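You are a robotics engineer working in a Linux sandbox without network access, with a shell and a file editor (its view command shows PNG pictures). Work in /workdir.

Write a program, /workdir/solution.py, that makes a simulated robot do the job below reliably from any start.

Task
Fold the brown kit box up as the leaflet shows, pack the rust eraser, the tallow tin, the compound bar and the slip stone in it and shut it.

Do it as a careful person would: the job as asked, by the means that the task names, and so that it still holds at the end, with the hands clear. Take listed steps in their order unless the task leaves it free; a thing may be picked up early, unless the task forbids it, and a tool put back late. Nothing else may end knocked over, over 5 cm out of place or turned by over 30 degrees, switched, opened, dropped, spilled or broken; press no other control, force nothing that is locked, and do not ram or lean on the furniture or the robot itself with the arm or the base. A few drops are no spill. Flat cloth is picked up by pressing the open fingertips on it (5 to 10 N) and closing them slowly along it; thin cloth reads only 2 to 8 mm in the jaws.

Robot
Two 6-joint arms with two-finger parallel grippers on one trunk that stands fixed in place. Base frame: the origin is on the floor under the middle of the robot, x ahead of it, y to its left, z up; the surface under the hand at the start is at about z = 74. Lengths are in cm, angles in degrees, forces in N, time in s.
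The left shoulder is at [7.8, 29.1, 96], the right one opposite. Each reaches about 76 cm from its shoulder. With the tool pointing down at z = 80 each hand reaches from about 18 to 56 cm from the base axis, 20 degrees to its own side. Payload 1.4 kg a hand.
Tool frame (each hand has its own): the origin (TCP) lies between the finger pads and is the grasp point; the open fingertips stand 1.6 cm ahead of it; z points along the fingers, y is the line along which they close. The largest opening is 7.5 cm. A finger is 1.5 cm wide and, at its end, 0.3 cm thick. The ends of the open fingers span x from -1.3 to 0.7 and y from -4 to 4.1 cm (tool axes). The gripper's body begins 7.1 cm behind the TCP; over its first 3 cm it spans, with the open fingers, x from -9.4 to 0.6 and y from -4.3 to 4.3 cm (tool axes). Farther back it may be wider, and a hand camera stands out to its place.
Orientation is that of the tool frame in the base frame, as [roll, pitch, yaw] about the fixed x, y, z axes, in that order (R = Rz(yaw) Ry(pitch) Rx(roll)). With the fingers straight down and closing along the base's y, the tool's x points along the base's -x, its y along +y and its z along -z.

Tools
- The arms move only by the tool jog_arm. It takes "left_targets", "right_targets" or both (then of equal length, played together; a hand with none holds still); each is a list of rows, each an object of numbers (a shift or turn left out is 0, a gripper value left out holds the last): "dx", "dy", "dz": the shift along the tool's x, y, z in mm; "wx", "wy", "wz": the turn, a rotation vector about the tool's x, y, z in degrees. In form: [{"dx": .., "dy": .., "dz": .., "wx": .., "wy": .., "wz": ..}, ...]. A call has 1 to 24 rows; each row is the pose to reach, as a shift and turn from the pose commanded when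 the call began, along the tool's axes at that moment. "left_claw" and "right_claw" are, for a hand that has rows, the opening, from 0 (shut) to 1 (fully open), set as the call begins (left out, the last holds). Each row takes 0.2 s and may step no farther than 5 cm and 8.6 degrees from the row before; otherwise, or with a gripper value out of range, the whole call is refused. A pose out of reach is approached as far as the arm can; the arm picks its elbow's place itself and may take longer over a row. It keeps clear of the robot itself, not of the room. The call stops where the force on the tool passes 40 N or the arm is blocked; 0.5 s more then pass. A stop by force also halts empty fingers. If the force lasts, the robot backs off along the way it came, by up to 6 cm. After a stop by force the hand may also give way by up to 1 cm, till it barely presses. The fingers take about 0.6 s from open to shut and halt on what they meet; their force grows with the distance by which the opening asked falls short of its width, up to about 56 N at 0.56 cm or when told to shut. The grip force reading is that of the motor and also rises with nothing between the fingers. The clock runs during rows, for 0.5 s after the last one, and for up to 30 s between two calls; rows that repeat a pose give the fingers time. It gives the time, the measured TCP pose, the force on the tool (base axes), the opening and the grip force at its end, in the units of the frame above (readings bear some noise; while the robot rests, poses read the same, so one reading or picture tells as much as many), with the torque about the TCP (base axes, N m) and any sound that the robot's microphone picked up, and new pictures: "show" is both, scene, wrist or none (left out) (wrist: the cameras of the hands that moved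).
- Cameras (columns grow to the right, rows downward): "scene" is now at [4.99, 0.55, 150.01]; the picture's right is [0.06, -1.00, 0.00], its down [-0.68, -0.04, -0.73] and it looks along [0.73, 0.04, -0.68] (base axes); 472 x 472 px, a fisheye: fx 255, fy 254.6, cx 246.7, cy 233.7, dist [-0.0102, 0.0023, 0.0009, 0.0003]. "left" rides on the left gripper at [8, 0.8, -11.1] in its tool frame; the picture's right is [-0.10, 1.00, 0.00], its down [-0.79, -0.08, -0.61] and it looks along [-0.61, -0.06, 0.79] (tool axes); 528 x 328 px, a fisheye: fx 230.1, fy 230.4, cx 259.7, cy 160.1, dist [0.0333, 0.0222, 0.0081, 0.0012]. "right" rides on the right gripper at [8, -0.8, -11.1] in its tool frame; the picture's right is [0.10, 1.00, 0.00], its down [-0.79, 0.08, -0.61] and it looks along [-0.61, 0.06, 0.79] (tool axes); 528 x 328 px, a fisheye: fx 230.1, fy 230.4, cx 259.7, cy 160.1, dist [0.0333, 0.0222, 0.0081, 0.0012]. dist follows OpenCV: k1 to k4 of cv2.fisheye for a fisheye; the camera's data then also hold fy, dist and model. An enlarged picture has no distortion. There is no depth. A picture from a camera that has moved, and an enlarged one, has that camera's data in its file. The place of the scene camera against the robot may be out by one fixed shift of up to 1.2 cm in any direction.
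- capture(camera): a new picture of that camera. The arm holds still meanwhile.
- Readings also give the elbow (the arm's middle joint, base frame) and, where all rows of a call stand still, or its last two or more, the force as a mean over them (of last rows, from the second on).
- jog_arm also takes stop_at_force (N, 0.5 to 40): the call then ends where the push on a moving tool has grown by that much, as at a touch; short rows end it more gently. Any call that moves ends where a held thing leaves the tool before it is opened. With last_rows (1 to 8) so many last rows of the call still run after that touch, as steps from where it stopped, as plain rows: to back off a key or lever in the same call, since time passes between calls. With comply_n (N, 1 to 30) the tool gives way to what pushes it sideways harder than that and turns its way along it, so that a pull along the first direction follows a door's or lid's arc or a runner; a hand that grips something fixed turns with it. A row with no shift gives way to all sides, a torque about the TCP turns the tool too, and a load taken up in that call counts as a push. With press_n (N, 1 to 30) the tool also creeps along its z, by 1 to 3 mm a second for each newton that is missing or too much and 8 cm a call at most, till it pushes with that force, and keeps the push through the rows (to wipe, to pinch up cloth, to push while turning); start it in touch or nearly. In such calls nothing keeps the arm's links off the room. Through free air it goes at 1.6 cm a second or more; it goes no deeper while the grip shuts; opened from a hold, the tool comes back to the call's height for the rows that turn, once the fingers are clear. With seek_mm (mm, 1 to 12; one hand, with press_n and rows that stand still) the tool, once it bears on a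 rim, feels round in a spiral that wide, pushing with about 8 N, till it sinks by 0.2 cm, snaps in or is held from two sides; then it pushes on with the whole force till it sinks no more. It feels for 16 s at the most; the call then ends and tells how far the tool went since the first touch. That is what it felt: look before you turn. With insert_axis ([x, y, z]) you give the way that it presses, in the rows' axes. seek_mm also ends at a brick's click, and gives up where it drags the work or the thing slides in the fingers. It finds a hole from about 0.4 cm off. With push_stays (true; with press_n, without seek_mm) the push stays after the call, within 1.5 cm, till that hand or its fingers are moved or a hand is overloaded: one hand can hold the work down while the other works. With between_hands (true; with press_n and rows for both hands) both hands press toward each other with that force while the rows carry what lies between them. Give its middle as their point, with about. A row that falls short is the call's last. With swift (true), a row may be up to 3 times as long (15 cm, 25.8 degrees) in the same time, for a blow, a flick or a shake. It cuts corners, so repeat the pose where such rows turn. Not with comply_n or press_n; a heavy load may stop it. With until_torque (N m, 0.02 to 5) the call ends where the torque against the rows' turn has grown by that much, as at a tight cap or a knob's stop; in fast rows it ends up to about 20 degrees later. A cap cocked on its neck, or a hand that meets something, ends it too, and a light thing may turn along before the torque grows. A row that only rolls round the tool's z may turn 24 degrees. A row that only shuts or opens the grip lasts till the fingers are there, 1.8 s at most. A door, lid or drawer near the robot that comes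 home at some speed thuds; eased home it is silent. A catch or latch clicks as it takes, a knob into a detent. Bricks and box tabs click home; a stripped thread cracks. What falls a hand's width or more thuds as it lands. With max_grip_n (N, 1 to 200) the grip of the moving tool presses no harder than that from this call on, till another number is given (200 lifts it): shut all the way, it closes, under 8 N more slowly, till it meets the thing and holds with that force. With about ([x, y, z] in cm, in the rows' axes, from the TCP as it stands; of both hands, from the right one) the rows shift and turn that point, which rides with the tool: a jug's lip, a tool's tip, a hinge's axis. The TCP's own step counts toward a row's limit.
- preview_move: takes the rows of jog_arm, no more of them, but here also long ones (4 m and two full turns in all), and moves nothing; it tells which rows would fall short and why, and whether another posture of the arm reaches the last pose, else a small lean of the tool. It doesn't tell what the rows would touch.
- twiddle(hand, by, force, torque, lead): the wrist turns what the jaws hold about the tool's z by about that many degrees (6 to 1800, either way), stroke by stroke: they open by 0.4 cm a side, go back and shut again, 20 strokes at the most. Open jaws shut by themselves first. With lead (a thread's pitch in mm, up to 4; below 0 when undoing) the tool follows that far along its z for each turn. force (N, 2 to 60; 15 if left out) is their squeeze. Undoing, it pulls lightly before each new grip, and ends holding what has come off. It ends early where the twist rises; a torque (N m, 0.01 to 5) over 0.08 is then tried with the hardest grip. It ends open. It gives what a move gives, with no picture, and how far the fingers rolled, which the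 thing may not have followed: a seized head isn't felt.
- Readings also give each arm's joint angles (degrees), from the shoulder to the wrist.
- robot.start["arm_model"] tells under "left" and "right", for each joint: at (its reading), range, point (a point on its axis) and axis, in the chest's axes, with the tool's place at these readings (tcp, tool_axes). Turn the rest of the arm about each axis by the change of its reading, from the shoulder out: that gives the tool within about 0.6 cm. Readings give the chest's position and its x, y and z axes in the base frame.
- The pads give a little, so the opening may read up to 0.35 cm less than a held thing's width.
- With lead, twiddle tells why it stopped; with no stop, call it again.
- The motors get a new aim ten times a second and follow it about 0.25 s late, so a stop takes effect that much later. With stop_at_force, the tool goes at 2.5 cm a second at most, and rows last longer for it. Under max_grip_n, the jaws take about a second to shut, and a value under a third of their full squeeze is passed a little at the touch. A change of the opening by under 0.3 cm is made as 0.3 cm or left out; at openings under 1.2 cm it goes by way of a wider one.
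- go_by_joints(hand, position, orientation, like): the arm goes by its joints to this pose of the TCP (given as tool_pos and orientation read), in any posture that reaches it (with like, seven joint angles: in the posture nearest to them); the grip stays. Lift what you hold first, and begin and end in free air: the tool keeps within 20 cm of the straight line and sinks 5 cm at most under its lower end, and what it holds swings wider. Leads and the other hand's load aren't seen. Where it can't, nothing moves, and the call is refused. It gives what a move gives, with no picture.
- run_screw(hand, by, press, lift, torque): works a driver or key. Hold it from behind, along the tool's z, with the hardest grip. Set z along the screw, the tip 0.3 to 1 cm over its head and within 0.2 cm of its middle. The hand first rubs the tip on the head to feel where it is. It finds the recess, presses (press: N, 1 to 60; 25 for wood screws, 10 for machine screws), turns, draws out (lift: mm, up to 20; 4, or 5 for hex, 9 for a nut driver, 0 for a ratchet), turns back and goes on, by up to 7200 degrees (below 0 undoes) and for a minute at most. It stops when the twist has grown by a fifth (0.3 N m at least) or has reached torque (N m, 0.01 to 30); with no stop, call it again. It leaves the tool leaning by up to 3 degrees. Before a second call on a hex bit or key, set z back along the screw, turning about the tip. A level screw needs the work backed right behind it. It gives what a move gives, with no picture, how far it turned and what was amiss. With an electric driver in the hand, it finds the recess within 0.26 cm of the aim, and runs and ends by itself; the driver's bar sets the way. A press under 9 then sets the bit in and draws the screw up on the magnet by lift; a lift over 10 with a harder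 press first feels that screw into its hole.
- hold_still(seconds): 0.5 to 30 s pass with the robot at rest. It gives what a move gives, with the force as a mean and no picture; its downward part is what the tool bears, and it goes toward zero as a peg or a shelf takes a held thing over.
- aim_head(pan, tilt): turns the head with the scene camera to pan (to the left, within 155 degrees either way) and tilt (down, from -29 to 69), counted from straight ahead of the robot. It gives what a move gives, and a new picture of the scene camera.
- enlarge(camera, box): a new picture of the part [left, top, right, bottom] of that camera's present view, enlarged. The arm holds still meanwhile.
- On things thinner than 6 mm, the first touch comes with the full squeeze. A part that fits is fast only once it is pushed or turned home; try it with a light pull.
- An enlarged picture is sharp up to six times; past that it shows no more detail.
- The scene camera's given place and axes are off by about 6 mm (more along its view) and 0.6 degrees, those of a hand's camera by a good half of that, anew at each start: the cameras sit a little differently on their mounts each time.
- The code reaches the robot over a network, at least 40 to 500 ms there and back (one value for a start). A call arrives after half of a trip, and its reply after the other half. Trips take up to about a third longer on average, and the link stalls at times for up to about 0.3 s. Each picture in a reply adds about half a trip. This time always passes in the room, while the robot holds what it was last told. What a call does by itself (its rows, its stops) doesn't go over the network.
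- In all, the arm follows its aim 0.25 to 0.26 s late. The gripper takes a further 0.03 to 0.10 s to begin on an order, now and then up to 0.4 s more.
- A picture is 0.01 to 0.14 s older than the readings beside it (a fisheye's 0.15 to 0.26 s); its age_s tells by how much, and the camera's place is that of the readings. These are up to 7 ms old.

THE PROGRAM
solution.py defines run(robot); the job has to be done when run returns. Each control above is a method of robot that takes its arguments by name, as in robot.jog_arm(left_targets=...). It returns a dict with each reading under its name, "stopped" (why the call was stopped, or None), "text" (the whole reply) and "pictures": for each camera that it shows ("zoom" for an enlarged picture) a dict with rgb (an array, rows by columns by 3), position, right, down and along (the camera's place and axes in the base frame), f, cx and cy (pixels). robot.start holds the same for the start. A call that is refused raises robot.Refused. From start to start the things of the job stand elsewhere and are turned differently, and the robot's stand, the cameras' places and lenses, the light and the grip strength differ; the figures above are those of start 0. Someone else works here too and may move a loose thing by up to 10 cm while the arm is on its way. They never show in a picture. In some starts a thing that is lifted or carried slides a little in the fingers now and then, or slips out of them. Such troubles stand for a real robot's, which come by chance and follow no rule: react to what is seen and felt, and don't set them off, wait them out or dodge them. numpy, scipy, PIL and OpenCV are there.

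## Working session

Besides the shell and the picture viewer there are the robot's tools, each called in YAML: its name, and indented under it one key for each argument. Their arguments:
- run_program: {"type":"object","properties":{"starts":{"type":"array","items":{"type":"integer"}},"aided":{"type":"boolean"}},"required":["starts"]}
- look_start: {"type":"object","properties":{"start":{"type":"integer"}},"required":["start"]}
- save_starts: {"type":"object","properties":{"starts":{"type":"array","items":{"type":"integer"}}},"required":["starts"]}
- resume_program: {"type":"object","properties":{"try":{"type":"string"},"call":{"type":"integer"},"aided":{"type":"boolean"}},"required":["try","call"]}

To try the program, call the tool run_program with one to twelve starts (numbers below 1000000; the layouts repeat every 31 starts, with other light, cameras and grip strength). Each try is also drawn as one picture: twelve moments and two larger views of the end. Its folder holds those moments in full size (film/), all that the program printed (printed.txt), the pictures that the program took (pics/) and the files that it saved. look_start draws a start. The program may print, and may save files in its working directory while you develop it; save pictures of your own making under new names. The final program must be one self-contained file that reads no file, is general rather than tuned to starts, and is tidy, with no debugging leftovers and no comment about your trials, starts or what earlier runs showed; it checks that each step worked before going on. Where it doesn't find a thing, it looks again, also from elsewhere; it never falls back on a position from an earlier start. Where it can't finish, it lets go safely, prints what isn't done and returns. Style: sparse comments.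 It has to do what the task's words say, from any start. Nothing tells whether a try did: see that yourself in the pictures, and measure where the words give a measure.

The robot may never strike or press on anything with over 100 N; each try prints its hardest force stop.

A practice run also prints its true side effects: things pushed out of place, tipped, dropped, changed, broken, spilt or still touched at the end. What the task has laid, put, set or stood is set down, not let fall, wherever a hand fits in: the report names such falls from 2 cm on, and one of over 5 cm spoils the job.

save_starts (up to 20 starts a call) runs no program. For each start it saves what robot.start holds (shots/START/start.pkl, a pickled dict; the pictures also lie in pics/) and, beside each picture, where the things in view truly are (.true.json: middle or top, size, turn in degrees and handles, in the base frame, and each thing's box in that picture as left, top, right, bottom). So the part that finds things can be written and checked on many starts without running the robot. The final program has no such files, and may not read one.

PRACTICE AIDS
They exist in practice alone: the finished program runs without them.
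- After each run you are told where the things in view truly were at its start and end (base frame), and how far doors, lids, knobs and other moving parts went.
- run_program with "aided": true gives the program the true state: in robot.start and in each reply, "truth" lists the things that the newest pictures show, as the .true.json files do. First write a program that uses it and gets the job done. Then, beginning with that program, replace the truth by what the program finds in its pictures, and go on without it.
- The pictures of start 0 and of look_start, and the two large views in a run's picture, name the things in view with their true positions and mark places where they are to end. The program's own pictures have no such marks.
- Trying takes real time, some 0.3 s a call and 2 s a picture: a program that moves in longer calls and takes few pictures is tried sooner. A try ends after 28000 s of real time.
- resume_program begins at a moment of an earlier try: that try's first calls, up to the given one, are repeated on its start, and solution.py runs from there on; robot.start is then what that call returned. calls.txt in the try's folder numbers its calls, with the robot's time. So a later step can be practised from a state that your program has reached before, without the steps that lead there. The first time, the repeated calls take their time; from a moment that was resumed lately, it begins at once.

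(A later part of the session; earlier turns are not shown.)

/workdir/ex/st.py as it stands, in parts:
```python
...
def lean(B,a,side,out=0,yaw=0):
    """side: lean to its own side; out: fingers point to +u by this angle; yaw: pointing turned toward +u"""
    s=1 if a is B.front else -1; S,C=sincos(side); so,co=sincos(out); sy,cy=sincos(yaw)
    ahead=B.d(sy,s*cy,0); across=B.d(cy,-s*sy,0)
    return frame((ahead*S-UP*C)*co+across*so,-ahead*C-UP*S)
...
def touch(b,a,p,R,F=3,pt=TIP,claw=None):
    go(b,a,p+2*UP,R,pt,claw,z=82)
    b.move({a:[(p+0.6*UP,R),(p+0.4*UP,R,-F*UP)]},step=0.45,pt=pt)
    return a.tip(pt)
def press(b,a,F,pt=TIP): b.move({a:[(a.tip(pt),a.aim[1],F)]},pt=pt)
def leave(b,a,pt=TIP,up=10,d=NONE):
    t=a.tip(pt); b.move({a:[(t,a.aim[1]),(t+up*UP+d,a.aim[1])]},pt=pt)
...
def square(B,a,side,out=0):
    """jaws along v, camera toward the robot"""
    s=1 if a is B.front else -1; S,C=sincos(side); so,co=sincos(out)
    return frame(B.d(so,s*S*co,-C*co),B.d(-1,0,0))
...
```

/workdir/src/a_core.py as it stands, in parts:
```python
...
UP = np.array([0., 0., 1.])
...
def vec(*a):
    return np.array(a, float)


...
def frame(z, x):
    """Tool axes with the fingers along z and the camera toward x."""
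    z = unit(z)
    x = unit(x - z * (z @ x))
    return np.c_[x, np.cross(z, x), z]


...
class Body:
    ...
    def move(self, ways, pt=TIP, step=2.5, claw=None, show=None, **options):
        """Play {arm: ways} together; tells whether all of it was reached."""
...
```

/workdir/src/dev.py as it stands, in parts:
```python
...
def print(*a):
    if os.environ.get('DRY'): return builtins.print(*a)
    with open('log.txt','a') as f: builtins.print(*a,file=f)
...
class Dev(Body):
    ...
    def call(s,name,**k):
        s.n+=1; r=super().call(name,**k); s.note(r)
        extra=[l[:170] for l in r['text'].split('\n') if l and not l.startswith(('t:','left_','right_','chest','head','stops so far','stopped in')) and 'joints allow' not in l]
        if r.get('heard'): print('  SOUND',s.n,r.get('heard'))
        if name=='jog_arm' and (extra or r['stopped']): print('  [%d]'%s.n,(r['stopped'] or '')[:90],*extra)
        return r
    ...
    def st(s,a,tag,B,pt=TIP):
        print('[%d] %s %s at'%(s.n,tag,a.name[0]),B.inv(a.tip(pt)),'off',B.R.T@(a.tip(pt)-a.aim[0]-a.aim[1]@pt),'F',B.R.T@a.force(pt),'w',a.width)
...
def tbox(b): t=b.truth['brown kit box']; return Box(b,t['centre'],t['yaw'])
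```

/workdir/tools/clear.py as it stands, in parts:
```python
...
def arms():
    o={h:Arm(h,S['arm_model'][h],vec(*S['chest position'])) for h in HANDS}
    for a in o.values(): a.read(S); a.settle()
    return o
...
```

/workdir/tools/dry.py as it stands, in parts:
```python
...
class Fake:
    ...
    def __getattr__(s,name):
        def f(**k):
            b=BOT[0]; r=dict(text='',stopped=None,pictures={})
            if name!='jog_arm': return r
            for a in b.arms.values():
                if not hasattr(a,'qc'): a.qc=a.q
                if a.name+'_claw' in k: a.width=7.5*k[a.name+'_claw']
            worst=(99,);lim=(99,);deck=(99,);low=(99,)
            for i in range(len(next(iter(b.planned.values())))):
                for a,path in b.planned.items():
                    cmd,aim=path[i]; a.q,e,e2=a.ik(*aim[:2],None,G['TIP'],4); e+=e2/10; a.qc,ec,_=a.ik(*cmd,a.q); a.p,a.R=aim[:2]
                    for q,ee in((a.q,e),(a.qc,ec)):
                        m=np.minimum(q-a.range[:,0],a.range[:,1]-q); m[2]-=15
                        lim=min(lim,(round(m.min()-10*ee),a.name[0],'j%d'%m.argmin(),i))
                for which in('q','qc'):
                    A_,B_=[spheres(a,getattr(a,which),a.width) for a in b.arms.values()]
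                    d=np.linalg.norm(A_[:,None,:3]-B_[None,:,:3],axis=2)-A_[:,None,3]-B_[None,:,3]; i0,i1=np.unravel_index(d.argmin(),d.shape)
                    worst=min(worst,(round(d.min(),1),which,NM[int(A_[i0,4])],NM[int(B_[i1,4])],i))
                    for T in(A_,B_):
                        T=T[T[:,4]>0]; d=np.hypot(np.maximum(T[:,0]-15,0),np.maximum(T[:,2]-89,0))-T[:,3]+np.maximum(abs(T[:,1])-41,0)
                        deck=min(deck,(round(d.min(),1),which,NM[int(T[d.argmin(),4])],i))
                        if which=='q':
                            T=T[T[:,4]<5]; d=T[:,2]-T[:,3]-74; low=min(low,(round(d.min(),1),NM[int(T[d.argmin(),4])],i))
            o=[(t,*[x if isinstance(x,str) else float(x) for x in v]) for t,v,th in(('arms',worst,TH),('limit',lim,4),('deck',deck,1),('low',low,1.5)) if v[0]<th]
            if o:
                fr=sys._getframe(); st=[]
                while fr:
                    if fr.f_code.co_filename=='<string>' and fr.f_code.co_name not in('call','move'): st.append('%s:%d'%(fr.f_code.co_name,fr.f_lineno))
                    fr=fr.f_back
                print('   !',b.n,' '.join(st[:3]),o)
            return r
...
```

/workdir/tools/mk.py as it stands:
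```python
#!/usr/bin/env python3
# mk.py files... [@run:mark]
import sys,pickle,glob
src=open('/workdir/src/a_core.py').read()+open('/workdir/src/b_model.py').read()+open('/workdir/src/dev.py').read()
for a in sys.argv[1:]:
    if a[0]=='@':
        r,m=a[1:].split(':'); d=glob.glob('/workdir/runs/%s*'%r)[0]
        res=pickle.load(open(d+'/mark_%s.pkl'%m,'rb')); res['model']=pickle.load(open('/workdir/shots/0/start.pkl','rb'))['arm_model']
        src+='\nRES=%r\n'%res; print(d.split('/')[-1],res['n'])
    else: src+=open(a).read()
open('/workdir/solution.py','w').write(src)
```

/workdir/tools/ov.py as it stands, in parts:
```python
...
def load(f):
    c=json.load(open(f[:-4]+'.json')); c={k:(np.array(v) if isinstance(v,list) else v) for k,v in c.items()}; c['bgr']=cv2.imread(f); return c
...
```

```bash
cd /workdir; cat > ex/e21.py <<'E'
import json
def rest(b):
    W={}
    for a,s in ((b.arms['left'],1),(b.arms['right'],-1)):
        W[a]=[(vec(30,s*36,100),frame(-UP,vec(-1,0,0))),(vec(14,s*53,100),frame(vec(0,0.3*s,-1),vec(-0.4,-s,0)))]
    b.move(W,step=4.5)
def run(robot):
    b=Dev(robot); rest(b)
    b.call('aim_head',pan=0,tilt=58)
    for box in ([96,130,396,330],[96,130,256,330],[236,130,396,330]): b.call('enlarge',camera='scene',box=box)
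    B=tbox(b); out=[]
    def shot(a,tag):
        r=b.call('capture',camera=a.name); c=r['pictures'][a.name]
        out.append(dict(tag=tag,hand=a.name,p=a.p,R=a.R,q=a.q,w=a.width,cmd=a.command,cam=c,box=b.truth['brown kit box']))
    for a,s in ((B.front,-1),(B.back,1)):
        sy=1 if a.name=='left' else -1
        b.move({a:[(vec(30,sy*36,100),frame(-UP,vec(-1,0,0)))]},step=4.5)
        for tag,p,R in (('far',B(12,s*3,6),lean(B,a,35,-13,15)),('near',B(-12,s*3,6),lean(B,a,35,13,-15)),('sq0',B(0,s*4,6),square(B,a,0)),('sq0hi',B(0,s*4,16),square(B,a,0,10)),('sq30',B(0,s*10,6),square(B,a,30)),('lean',B(0,s*4,6),lean(B,a,34))):
            b.move({a:[(p,R)]},step=4.5,claw=1); shot(a,tag)
        touch(b,a,B(0,s*4,0.3),R,4,claw=0); shot(a,'4N'); b.st(a,'4N',B)
        press(b,a,-15*UP); shot(a,'15N'); b.st(a,'15N',B); b.call('enlarge',camera='scene',box=[96,130,396,330])
        press(b,a,-3*UP); leave(b,a); rest(b)
    pickle.dump(out,open('shots.pkl','wb'))
E
python3 tools/mk.py ex/st.py ex/e21.py; python3 - <<'E'
import json,glob
for s in range(31):
    T=json.load(open(glob.glob('/workdir/shots/%d/pics/*scene.true.json'%s)[0]))
    T=T['things'] if isinstance(T,dict) else T
    d={t['name']:t for t in T}; b=d.get('brown kit box')
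    print(s,b and (b['centre'][:2],b['yaw']),end='; ')
E
sed -i 's/def f(\*\*k):/def f(**k):/; s/r=dict(text=.., *stopped=None,pictures={})/r=dict(text="",stopped=None,pictures=dict(left=0,right=0))/' tools/dry.py; python3 tools/dry.py 43 -6 5 | tail
```

```text
0 ([46.4, 2.5], -3.0); 1 ([43.0, -5.8], 5.0); 2 ([40.7, -2.7], -10.0); 3 ([44.8, 2.4], 168.0); 4 ([44.6, 3.7], -17.0); 5 ([52.1, 3.3], 23.0); 6 ([40.8, -19.2], -14.0); 7 ([49.0, 9.5], -11.0); 8 ([43.4, -6.2], 24.0); 9 ([31.7, -7.1], 14.0); 10 ([50.1, -3.7], 10.0); 11 ([48.6, 3.5], 12.0); 12 ([51.8, 4.2], 171.0); 13 ([50.7, -5.5], 37.0); 14 ([47.9, -3.3], -10.0); 15 ([34.8, -0.3], 9.0); 16 ([44.9, -9.4], 14.0); 17 ([34.8, -7.3], -23.0); 18 ([48.2, 9.7], 156.0); 19 ([40.4, 10.0], 10.0); 20 ([44.7, -13.9], -157.0); 21 ([50.2, -5.4], 34.0); 22 ([46.3, -2.6], -5.0); 23 ([31.2, 0.9], 0.0); 24 ([54.5, -6.9], 35.0); 25 ([33.9, -11.9], -4.0); 26 ([37.5, -7.8], -32.0); 27 ([43.5, -4.0], -6.0); 28 ([52.6, -15.2], 24.0); 29 ([38.2, -14.3], 32.0); 30 ([50.0, 5.9], -10.0);    ! 7 run:440 [('limit', -5.0, 'r', 'j2', 11.0)]
   ! 29 run:440 [('limit', -4.0, 'l', 'j2', 11.0)]
```

run_program:
  starts: [3,4,8,9,10,24]
  aided: true

```text
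start 3: the program ran to its end; ended at 74 s after 49 calls; force stops 0; side effects: none; picture: runs/046_start3/film.png
truly, at the start (base frame, cm): brown kit box middle [44.8, 2.4, 74.2], turned 168.0 degrees; rust eraser middle [45.0, 41.0, 75.0], turned 38.0 degrees; brown kit box inside top [44.8, 2.2, 74.3], turned 168.0 degrees; tallow tin middle [37.8, -39.7, 75.0], turned 72.0 degrees; compound bar middle [36.4, 33.2, 75.0], turned 56.0 degrees; slip stone middle [49.9, -38.8, 74.9], turned 93.0 degrees; brown kit box right lid wing middle [29.1, -17.5, 74.2], turned to -0.0 degrees (shut 90.0, open 0.0); brown kit box right back ear middle [30.4, -6.1, 74.2], turned to -0.0 degrees (shut 90.0, open 0.0); brown kit box lid middle [40.3, -19.5, 74.2], turned to 0.1 degrees (shut 90.0, open 0.0); brown kit box back wall middle [42.5, -8.8, 74.2], turned to -0.1 degrees (shut 90.0, open 0.0); brown kit box right front ear middle [35.0, 16.0, 74.2], turned to 0.0 degrees (shut 90.0, open 0.0); brown kit box right side middle [32.7, 4.9, 74.2], turned to -0.0 degrees (shut 90.0, open 0.0); brown kit box lid flap middle [38.2, -29.7, 74.1], turned to -0.0 degrees (shut 90.0, open 0.0); brown kit box left lid wing middle [51.3, -22.1, 74.2], turned to -0.0 degrees (shut 90.0, open 0.0); brown kit box front wall middle [47.2, 13.6, 74.2], turned to 0.0 degrees (shut 90.0, open 0.0); brown kit box left back ear middle [54.7, -11.1, 74.2], turned to -0.0 degrees (shut 90.0, open 0.0)
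truly, at the end (base frame, cm): brown kit box middle [44.8, 2.4, 74.1], turned 168.0 degrees; rust eraser middle [45.0, 41.0, 75.0], turned 38.0 degrees; brown kit box inside top [44.8, 2.2, 74.3], turned 168.0 degrees; tallow tin middle [37.8, -39.7, 75.0], turned 72.0 degrees; compound bar middle [36.4, 33.2, 75.0], turned 56.0 degrees; slip stone middle [49.9, -38.8, 74.9], turned 93.0 degrees; walnut rail middle [30.0, 82.0, 74.6], turned -90.0 degrees; brown kit box lid flap middle [38.2, -29.7, 74.2], turned to -0.0 degrees (shut 90.0, open 0.0); walnut rail middle [34.7, 82.0, 74.6], turned -90.0 degrees
truly, parts that move: brown kit box right lid wing turns from 90 (shut) to 0 (open) degrees: -0 at the start, -0 to -0 on the way, -0 at the end; brown kit box right back ear turns from 90 (shut) to 0 (open) degrees: -0 at the start, -0 to -0 on the way, 0 at the end; brown kit box lid turns from 90 (shut) to 0 (open) degrees: 0.1 at the start, -0 to 0.1 on the way, -0 at the end; brown kit box back wall turns from 90 (shut) to 0 (open) degrees: -0.1 at the start, -0.1 to 0 on the way, 0 at the end; brown kit box right front ear turns from 90 (shut) to 0 (open) degrees: 0 at the start, 0 to 0 on the way, 0 at the end; brown kit box right side turns from 90 (shut) to 0 (open) degrees: -0 at the start, -0 to -0 on the way, 0 at the end; brown kit box lid flap turns from 90 (shut) to 0 (open) degrees: -0 at the start, -0 to -0 on the way, -0 at the end; brown kit box left lid wing turns from 90 (shut) to 0 (open) degrees: -0 at the start, -0 to -0 on the way, -0 at the end

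start 4: the program ran to its end; ended at 74 s after 49 calls; force stops 0; side effects: none; picture: runs/046_start4/film.png
truly, at the start (base frame, cm): brown kit box middle [44.6, 3.7, 74.1], turned -17.0 degrees; rust eraser middle [47.0, 43.9, 75.0], turned 30.0 degrees; brown kit box inside top [44.7, 3.9, 74.3], turned -17.0 degrees; tallow tin middle [57.3, -43.2, 75.0], turned 57.0 degrees; compound bar middle [32.5, 38.0, 75.0], turned 74.0 degrees; slip stone middle [34.4, -35.3, 74.9], turned -86.0 degrees; brown kit box left front ear middle [29.5, -3.5, 74.1], turned to -0.0 degrees (shut 90.0, open 0.0); brown kit box inner wall middle [39.5, -13.1, 74.1], turned to -0.0 degrees (shut 90.0, open 0.0); brown kit box wall top middle [40.4, -10.2, 74.1], turned to -0.0 degrees (shut 90.0, open 0.0); brown kit box front wall middle [41.3, -7.2, 74.1], turned to -0.0 degrees (shut 90.0, open 0.0); brown kit box left side middle [32.7, 7.3, 74.1], turned to 0.0 degrees (shut 90.0, open 0.0); brown kit box left back ear middle [36.0, 18.1, 74.1], turned to 0.0 degrees (shut 90.0, open 0.0); brown kit box right front ear middle [53.2, -10.7, 74.1], turned to -0.0 degrees (shut 90.0, open 0.0); brown kit box back wall middle [48.0, 14.6, 74.1], turned to -0.0 degrees (shut 90.0, open 0.0); brown kit box left lid wing middle [40.4, 28.7, 74.1], turned to 0.0 degrees (shut 90.0, open 0.0); brown kit box right side middle [56.5, 0.1, 74.1], turned to 0.0 degrees (shut 90.0, open 0.0)
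truly, at the end (base frame, cm): brown kit box middle [44.6, 3.7, 74.1], turned -17.0 degrees; rust eraser middle [47.0, 43.9, 75.0], turned 30.0 degrees; brown kit box inside top [44.7, 3.9, 74.3], turned -17.0 degrees; tallow tin middle [57.3, -43.2, 75.0], turned 57.0 degrees; compound bar middle [32.5, 38.0, 75.0], turned 74.0 degrees; slip stone middle [34.4, -35.3, 74.9], turned -86.0 degrees
truly, parts that move: brown kit box left front ear turns from 90 (shut) to 0 (open) degrees: -0 at the start, -0 to -0 on the way, 0 at the end; brown kit box inner wall turns from 90 (shut) to 0 (open) degrees: -0 at the start, -0 to -0 on the way, -0 at the end; brown kit box wall top turns from 90 (shut) to 0 (open) degrees: -0 at the start, -0 to -0 on the way, -0 at the end; brown kit box front wall turns from 90 (shut) to 0 (open) degrees: -0 at the start, -0 to -0 on the way, 0 at the end; brown kit box left side turns from 90 (shut) to 0 (open) degrees: 0 at the start, 0 to 0 on the way, 0 at the end; brown kit box left back ear turns from 90 (shut) to 0 (open) degrees: 0 at the start, 0 to 0 on the way, 0 at the end; brown kit box right front ear turns from 90 (shut) to 0 (open) degrees: -0 at the start, -0 to -0 on the way, 0 at the end; brown kit box back wall turns from 90 (shut) to 0 (open) degrees: -0 at the start, -0 to -0 on the way, 0 at the end

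start 8: the program ran to its end; ended at 79 s after 49 calls; force stops 0; side effects: none; picture: runs/046_start8/film.png
truly, at the start (base frame, cm): brown kit box middle [43.4, -6.2, 74.2], turned 24.0 degrees; rust eraser middle [60.2, 26.9, 75.0], turned -173.0 degrees; brown kit box inside top [43.3, -6.1, 74.3], turned 24.0 degrees; tallow tin middle [53.5, -34.8, 75.0], turned 20.0 degrees; compound bar middle [32.6, 31.6, 75.0], turned -89.0 degrees; slip stone middle [57.1, -42.0, 74.9], turned -11.0 degrees; brown kit box left side middle [32.0, -11.4, 74.2], turned to -0.0 degrees (shut 90.0, open 0.0); brown kit box lid middle [34.1, 14.1, 74.2], turned to 0.1 degrees (shut 90.0, open 0.0); brown kit box left lid wing middle [23.6, 9.7, 74.2], turned to 0.0 degrees (shut 90.0, open 0.0); brown kit box back wall middle [38.6, 4.2, 74.2], turned to -0.1 degrees (shut 90.0, open 0.0); brown kit box left front ear middle [36.7, -21.6, 74.2], turned to 0.0 degrees (shut 90.0, open 0.0); brown kit box lid flap middle [29.8, 23.6, 74.1], turned to -0.0 degrees (shut 90.0, open 0.0); brown kit box left back ear middle [27.4, -1.1, 74.2], turned to -0.0 degrees (shut 90.0, open 0.0); brown kit box right lid wing middle [44.3, 19.1, 74.2], turned to -0.0 degrees (shut 90.0, open 0.0); brown kit box right back ear middle [50.0, 9.2, 74.2], turned to -0.0 degrees (shut 90.0, open 0.0); brown kit box front wall middle [48.1, -16.6, 74.2], turned to 0.0 degrees (shut 90.0, open 0.0)
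truly, at the end (base frame, cm): brown kit box middle [43.4, -6.2, 74.1], turned 24.0 degrees; rust eraser middle [60.2, 26.9, 75.0], turned -173.0 degrees; brown kit box inside top [43.3, -6.1, 74.3], turned 24.0 degrees; tallow tin middle [53.5, -34.8, 75.0], turned 20.0 degrees; compound bar middle [32.6, 31.6, 75.0], turned -89.0 degrees; slip stone middle [57.1, -42.0, 74.9], turned -11.0 degrees; brown kit box lid flap middle [29.8, 23.6, 74.2], turned to -0.0 degrees (shut 90.0, open 0.0)
truly, parts that move: brown kit box left side turns from 90 (shut) to 0 (open) degrees: -0 at the start, -0 to -0 on the way, 0 at the end; brown kit box lid turns from 90 (shut) to 0 (open) degrees: 0.1 at the start, -0 to 0.1 on the way, -0 at the end; brown kit box left lid wing turns from 90 (shut) to 0 (open) degrees: 0 at the start, 0 to 0 on the way, -0 at the end; brown kit box back wall turns from 90 (shut) to 0 (open) degrees: -0.1 at the start, -0.1 to 0 on the way, 0 at the end; brown kit box left front ear turns from 90 (shut) to 0 (open) degrees: 0 at the start, 0 to 0 on the way, 0 at the end; brown kit box lid flap turns from 90 (shut) to 0 (open) degrees: -0 at the start, -0 to -0 on the way, -0 at the end; brown kit box left back ear turns from 90 (shut) to 0 (open) degrees: -0 at the start, -0 to -0 on the way, 0 at the end; brown kit box right lid wing turns from 90 (shut) to 0 (open) degrees: -0 at the start, -0 to -0 on the way, 0 at the end

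start 9: the program ran to its end; ended at 75 s after 49 calls; force stops 0; side effects: none; picture: runs/046_start9/film.png
truly, at the start (base frame, cm): brown kit box middle [31.7, -7.1, 74.1], turned 14.0 degrees; rust eraser middle [46.3, 31.1, 75.0], turned -13.0 degrees; brown kit box inside top [31.6, -6.9, 74.3], turned 14.0 degrees; tallow tin middle [32.1, -34.6, 75.0], turned -33.0 degrees; compound bar middle [27.8, 35.5, 75.0], turned 81.0 degrees; slip stone middle [59.2, -34.8, 74.9], turned -169.0 degrees; brown kit box inner wall middle [35.8, -24.1, 74.1], turned to -0.0 degrees (shut 90.0, open 0.0); brown kit box wall top middle [35.1, -21.2, 74.1], turned to -0.0 degrees (shut 90.0, open 0.0); brown kit box front wall middle [34.4, -18.2, 74.1], turned to -0.0 degrees (shut 90.0, open 0.0); brown kit box right front ear middle [46.4, -15.1, 74.1], turned to -0.0 degrees (shut 90.0, open 0.0); brown kit box left front ear middle [22.3, -21.0, 74.1], turned to -0.0 degrees (shut 90.0, open 0.0); brown kit box lid middle [26.4, 14.6, 74.1], turned to -0.0 degrees (shut 90.0, open 0.0); brown kit box back wall middle [29.0, 4.0, 74.1], turned to -0.0 degrees (shut 90.0, open 0.0); brown kit box left lid wing middle [15.3, 12.3, 74.1], turned to 0.0 degrees (shut 90.0, open 0.0); brown kit box left back ear middle [17.0, 0.9, 74.1], turned to 0.0 degrees (shut 90.0, open 0.0); brown kit box right side middle [43.7, -4.1, 74.1], turned to 0.0 degrees (shut 90.0, open 0.0)
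truly, at the end (base frame, cm): brown kit box middle [31.7, -7.1, 74.1], turned 14.0 degrees; rust eraser middle [46.3, 31.1, 75.0], turned -13.0 degrees; brown kit box inside top [31.6, -6.9, 74.3], turned 14.0 degrees; tallow tin middle [32.1, -34.6, 75.0], turned -33.0 degrees; compound bar middle [27.8, 35.5, 75.0], turned 81.0 degrees; slip stone middle [59.2, -34.8, 74.9], turned -169.0 degrees; brown kit box left front ear middle [22.3, -21.0, 74.2], turned to 0.0 degrees (shut 90.0, open 0.0); brown kit box lid flap middle [23.9, 24.8, 74.1], turned to 0.0 degrees (shut 90.0, open 0.0); walnut rail middle [25.0, 82.0, 74.6], turned -90.0 degrees; brown kit box inner wall middle [35.8, -24.1, 74.2], turned to -0.0 degrees (shut 90.0, open 0.0); walnut rail middle [29.7, 82.0, 74.6], turned -90.0 degrees
truly, parts that move: brown kit box inner wall turns from 90 (shut) to 0 (open) degrees: -0 at the start, -0 to -0 on the way, -0 at the end; brown kit box wall top turns from 90 (shut) to 0 (open) degrees: -0 at the start, -0 to -0 on the way, -0 at the end; brown kit box front wall turns from 90 (shut) to 0 (open) degrees: -0 at the start, -0 to -0 on the way, 0 at the end; brown kit box right front ear turns from 90 (shut) to 0 (open) degrees: -0 at the start, -0 to -0 on the way, 0 at the end; brown kit box left front ear turns from 90 (shut) to 0 (open) degrees: -0 at the start, -0 to -0 on the way, 0 at the end; brown kit box lid turns from 90 (shut) to 0 (open) degrees: -0 at the start, -0 to -0 on the way, -0 at the end; brown kit box back wall turns from 90 (shut) to 0 (open) degrees: -0 at the start, -0 to -0 on the way, 0 at the end; brown kit box left lid wing turns from 90 (shut) to 0 (open) degrees: 0 at the start, 0 to 0 on the way, -0 at the end

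start 10: the program ran to its end; ended at 74 s after 49 calls; force stops 0; side effects: none; picture: runs/046_start10/film.png
truly, at the start (base frame, cm): brown kit box middle [50.1, -3.7, 74.2], turned 10.0 degrees; rust eraser middle [68.5, 35.0, 75.0], turned 155.0 degrees; brown kit box inside top [50.1, -3.5, 74.3], turned 10.0 degrees; tallow tin middle [33.9, -31.1, 75.0], turned 26.0 degrees; compound bar middle [36.1, 32.2, 75.0], turned -115.0 degrees; slip stone middle [49.2, -29.0, 74.9], turned 53.0 degrees; brown kit box left front ear middle [39.8, -16.9, 74.2], turned to 0.0 degrees (shut 90.0, open 0.0); brown kit box left lid wing middle [35.1, 16.7, 74.2], turned to -0.0 degrees (shut 90.0, open 0.0); brown kit box left back ear middle [36.0, 5.3, 74.2], turned to -0.0 degrees (shut 90.0, open 0.0); brown kit box left side middle [37.9, -5.8, 74.2], turned to -0.0 degrees (shut 90.0, open 0.0); brown kit box front wall middle [52.0, -15.0, 74.2], turned to 0.0 degrees (shut 90.0, open 0.0); brown kit box wall top middle [52.6, -18.0, 74.2], turned to -0.0 degrees (shut 90.0, open 0.0); brown kit box inner wall middle [53.1, -21.0, 74.2], turned to 0.0 degrees (shut 90.0, open 0.0); brown kit box lid middle [46.4, 18.3, 74.2], turned to 0.1 degrees (shut 90.0, open 0.0); brown kit box back wall middle [48.2, 7.6, 74.2], turned to -0.1 degrees (shut 90.0, open 0.0); brown kit box lid flap middle [44.6, 28.6, 74.1], turned to -0.0 degrees (shut 90.0, open 0.0)
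truly, at the end (base frame, cm): brown kit box middle [50.1, -3.7, 74.1], turned 10.0 degrees; rust eraser middle [68.5, 35.0, 75.0], turned 155.0 degrees; brown kit box inside top [50.1, -3.5, 74.3], turned 10.0 degrees; tallow tin middle [33.9, -31.1, 75.0], turned 26.0 degrees; compound bar middle [36.1, 32.2, 75.0], turned -115.0 degrees; slip stone middle [49.2, -29.0, 74.9], turned 53.0 degrees
truly, parts that move: brown kit box left front ear turns from 90 (shut) to 0 (open) degrees: 0 at the start, 0 to 0.1 on the way, 0.1 at the end; brown kit box left lid wing turns from 90 (shut) to 0 (open) degrees: -0 at the start, -0 to -0 on the way, -0 at the end; brown kit box left back ear turns from 90 (shut) to 0 (open) degrees: -0 at the start, -0 to -0 on the way, 0 at the end; brown kit box left side turns from 90 (shut) to 0 (open) degrees: -0 at the start, -0 to -0 on the way, 0 at the end; brown kit box front wall turns from 90 (shut) to 0 (open) degrees: 0 at the start, 0 to 0 on the way, 0 at the end; brown kit box wall top turns from 90 (shut) to 0 (open) degrees: -0 at the start, -0 to -0 on the way, -0 at the end; brown kit box inner wall turns from 90 (shut) to 0 (open) degrees: 0 at the start, 0 to 0 on the way, -0 at the end; brown kit box lid turns from 90 (shut) to 0 (open) degrees: 0.1 at the start, -0 to 0.1 on the way, -0 at the end

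start 24: the program crashed; ended at 64 s after 33 calls; force stops 0; side effects: none; picture: runs/046_start24/film.png
truly, at the start (base frame, cm): brown kit box middle [54.5, -6.9, 74.1], turned 35.0 degrees; rust eraser middle [56.6, 38.8, 75.0], turned 177.0 degrees; brown kit box inside top [54.4, -6.8, 74.3], turned 35.0 degrees; tallow tin middle [43.2, -37.4, 75.0], turned 18.0 degrees; compound bar middle [49.8, 49.7, 75.0], turned 130.0 degrees; slip stone middle [53.9, -31.9, 74.9], turned -163.0 degrees; brown kit box lid flap middle [35.9, 20.0, 74.1], turned to 0.0 degrees (shut 90.0, open 0.0); brown kit box lid middle [41.8, 11.5, 74.1], turned to -0.0 degrees (shut 90.0, open 0.0); brown kit box left lid wing middle [32.3, 5.3, 74.1], turned to 0.0 degrees (shut 90.0, open 0.0); brown kit box right lid wing middle [51.0, 18.2, 74.1], turned to 0.0 degrees (shut 90.0, open 0.0); brown kit box left back ear middle [37.9, -4.7, 74.1], turned to 0.0 degrees (shut 90.0, open 0.0); brown kit box left side middle [44.3, -14.0, 74.1], turned to 0.0 degrees (shut 90.0, open 0.0); brown kit box back wall middle [48.0, 2.5, 74.1], turned to -0.0 degrees (shut 90.0, open 0.0); brown kit box left front ear middle [50.8, -23.2, 74.1], turned to -0.0 degrees (shut 90.0, open 0.0); brown kit box right back ear middle [58.3, 9.4, 74.1], turned to 0.0 degrees (shut 90.0, open 0.0); brown kit box front wall middle [61.0, -16.3, 74.1], turned to -0.0 degrees (shut 90.0, open 0.0)
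truly, at the end (base frame, cm): brown kit box middle [54.5, -6.9, 74.1], turned 35.0 degrees; rust eraser middle [56.6, 38.8, 75.0], turned 177.0 degrees; brown kit box inside top [54.4, -6.8, 74.3], turned 35.0 degrees; tallow tin middle [43.2, -37.4, 75.0], turned 18.0 degrees; compound bar middle [49.8, 49.7, 75.0], turned 130.0 degrees; slip stone middle [53.9, -31.9, 74.9], turned -163.0 degrees; brown kit box left side middle [44.3, -14.0, 74.2], turned to 0.0 degrees (shut 90.0, open 0.0); brown kit box left back ear middle [37.9, -4.7, 74.2], turned to 0.0 degrees (shut 90.0, open 0.0); brown kit box back wall middle [48.0, 2.5, 74.1], turned to 0.0 degrees (shut 90.0, open 0.0); brown kit box left front ear middle [50.7, -23.3, 74.2], turned to 0.0 degrees (shut 90.0, open 0.0); brown kit box left lid wing middle [32.3, 5.3, 74.1], turned to 0.0 degrees (shut 90.0, open 0.0); brown kit box front wall middle [61.0, -16.4, 74.2], turned to 0.0 degrees (shut 90.0, open 0.0); brown kit box lid middle [41.8, 11.4, 74.1], turned to -0.0 degrees (shut 90.0, open 0.0); brown kit box wall top middle [62.7, -18.9, 74.2], turned to -0.0 degrees (shut 90.0, open 0.0); brown kit box right side middle [64.7, 0.1, 74.2], turned to 0.0 degrees (shut 90.0, open 0.0); brown kit box inner wall middle [64.4, -21.4, 74.2], turned to -0.0 degrees (shut 90.0, open 0.0)
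truly, parts that move: brown kit box lid flap turns from 90 (shut) to 0 (open) degrees: 0 at the start, 0 to 0 on the way, 0 at the end; brown kit box lid turns from 90 (shut) to 0 (open) degrees: -0 at the start, -0 to -0 on the way, -0 at the end; brown kit box left lid wing turns from 90 (shut) to 0 (open) degrees: 0 at the start, 0 to 0 on the way, 0 at the end; brown kit box right lid wing turns from 90 (shut) to 0 (open) degrees: 0 at the start, 0 to 0 on the way, -0 at the end; brown kit box left back ear turns from 90 (shut) to 0 (open) degrees: 0 at the start, 0 to 0 on the way, 0 at the end; brown kit box left side turns from 90 (shut) to 0 (open) degrees: 0 at the start, 0 to 0 on the way, 0 at the end; brown kit box back wall turns from 90 (shut) to 0 (open) degrees: -0 at the start, -0 to -0 on the way, 0 at the end; brown kit box left front ear turns from 90 (shut) to 0 (open) degrees: -0 at the start, -0 to -0 on the way, 0 at the end
Traceback (most recent call last):
  File "solution.py", line 440, in run
    b.move({a:[(p,R)]},step=4.5,claw=1); shot(a,tag)
    ~~~~~~^^^^^^^^^^^^^^^^^^^^^^^^^^^^^
  File "solution.py", line 171, in move
    rows = {arm: arm.path(w, pt[arm] if isinstance(pt, dict) else pt, step) for arm, w in ways.items()}
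                 ~~~~~~~~^^^^^^^^^^^^^^^^^^^^^^^^^^^^^^^^^^^^^^^^^^^^^^^^^^
  File "solution.py", line 145, in path
    raise Failed('the %s arm finds no smooth way' % self.name)
<run_path>.Failed: the left arm finds no smooth way
```

```bash
cd /workdir; ls runs | tail -6; for r in $(ls runs | tail -6); do echo $r; cat runs/$r/log.txt | cut -c1-150; done
```

```text
046_start10
046_start24
046_start3
046_start4
046_start8
046_start9
046_start10
[21] 4N r at [ 0.1 -4.1  1.1] off [ 0.1 -0.1  0.4] F [ 0.1  0.6 -5.3] w 0.0
[23] 15N r at [-0.  -4.5  0.7] off [-0.2 -0.3 -0.3] F [ -0.4   0.3 -14.5] w 0.0
[43] 4N l at [0.1 4.  1.1] off [0.1 0.  0.4] F [ 0.2 -0.8 -5.4] w 0.0
[45] 15N l at [0.1 4.4 0.8] off [-0.   0.4 -0.3] F [ -0.4  -0.1 -14.6] w 0.0
046_start24
[21] 4N r at [-1.2 -3.7  0.8] off [-1.2  0.3  0.1] F [ 0.   0.5 -5. ] w 0.0
[23] 15N r at [-1.6 -3.9  0.5] off [-0.3 -0.2 -0.3] F [ -0.4   0.4 -13.5] w 0.0
046_start3
  [7]  left hand out of reach, approached as far as the arm can: row 15 (row 15: the arm can't take that pose from this posture; short by 0.6 cm and 1
[21] 4N l at [-0.5 -4.1  0.5] off [-0.5 -0.1 -0.2] F [-0.2  0.1 -4.1] w 0.0
[23] 15N l at [-0.5 -4.3  0.3] off [-0.1 -0.2 -0.2] F [ -0.3   0.2 -14.8] w 0.0
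[43] 4N r at [-0.1  4.3  0.6] off [-0.1  0.3 -0.1] F [ 0.2 -0.6 -4.5] w 0.0
[45] 15N r at [-0.2  4.6  0.4] off [-0.1  0.3 -0.2] F [ -0.2  -0.1 -14.6] w 0.0
046_start4
[21] 4N r at [-0.4 -4.6  0.3] off [-0.4 -0.6 -0.4] F [ 0.3  0.7 -3.8] w 0.0
[23] 15N r at [-0.4 -4.9  0. ] off [ 0.  -0.4 -0.3] F [ -0.2   0.3 -14.4] w 0.0
[43] 4N l at [-0.1  4.1  0.5] off [-0.1  0.1 -0.2] F [ 0.1 -0.2 -3.4] w 0.0
[45] 15N l at [-0.2  4.5  0.4] off [-0.   0.4 -0.1] F [  0.2  -0.7 -14.7] w 0.0
046_start8
[21] 4N r at [-0.  -4.2  0.8] off [-0.  -0.2  0.1] F [ 0.1  0.4 -4.4] w 0.0
[23] 15N r at [-0.1 -4.4  0.6] off [-0.1 -0.2 -0.2] F [ -0.2   0.3 -14.5] w 0.0
[43] 4N l at [0.1 4.  1.4] off [ 0.1 -0.   0.7] F [ 0.4 -2.3 -7.8] w 0.0
[45] 15N l at [0.1 4.3 1.1] off [-0.1  0.3 -0.3] F [ -0.2   0.2 -14.1] w 0.0
046_start9
  [9]  right hand out of reach, approached as far as the arm can: row 6 (row 6: the arm would meet the robot's body; short by 2.3 cm and 2.0 degrees)
[21] 4N r at [ 0.3 -4.   1.2] off [0.3 0.  0.5] F [ 0.5  1.3 -6.8] w 0.0
[23] 15N r at [ 0.2 -4.1  1. ] off [-0.1 -0.1 -0.2] F [ -0.1   0.1 -14. ] w 0.0
  [31]  left hand out of reach, approached as far as the arm can: row 5 (row 5: the arm would meet the robot's body; short by 0.7 cm and 1.0 degrees)
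[43] 4N l at [-0.8  5.2 -0.1] off [-0.8  1.2 -0.8] F [ 0.3 -0.4 -3.3] w 0.0
[45] 15N l at [-0.7  5.6 -0.4] off [ 0.2  0.4 -0.3] F [ -0.9   0.8 -13.4] w 0.0
```

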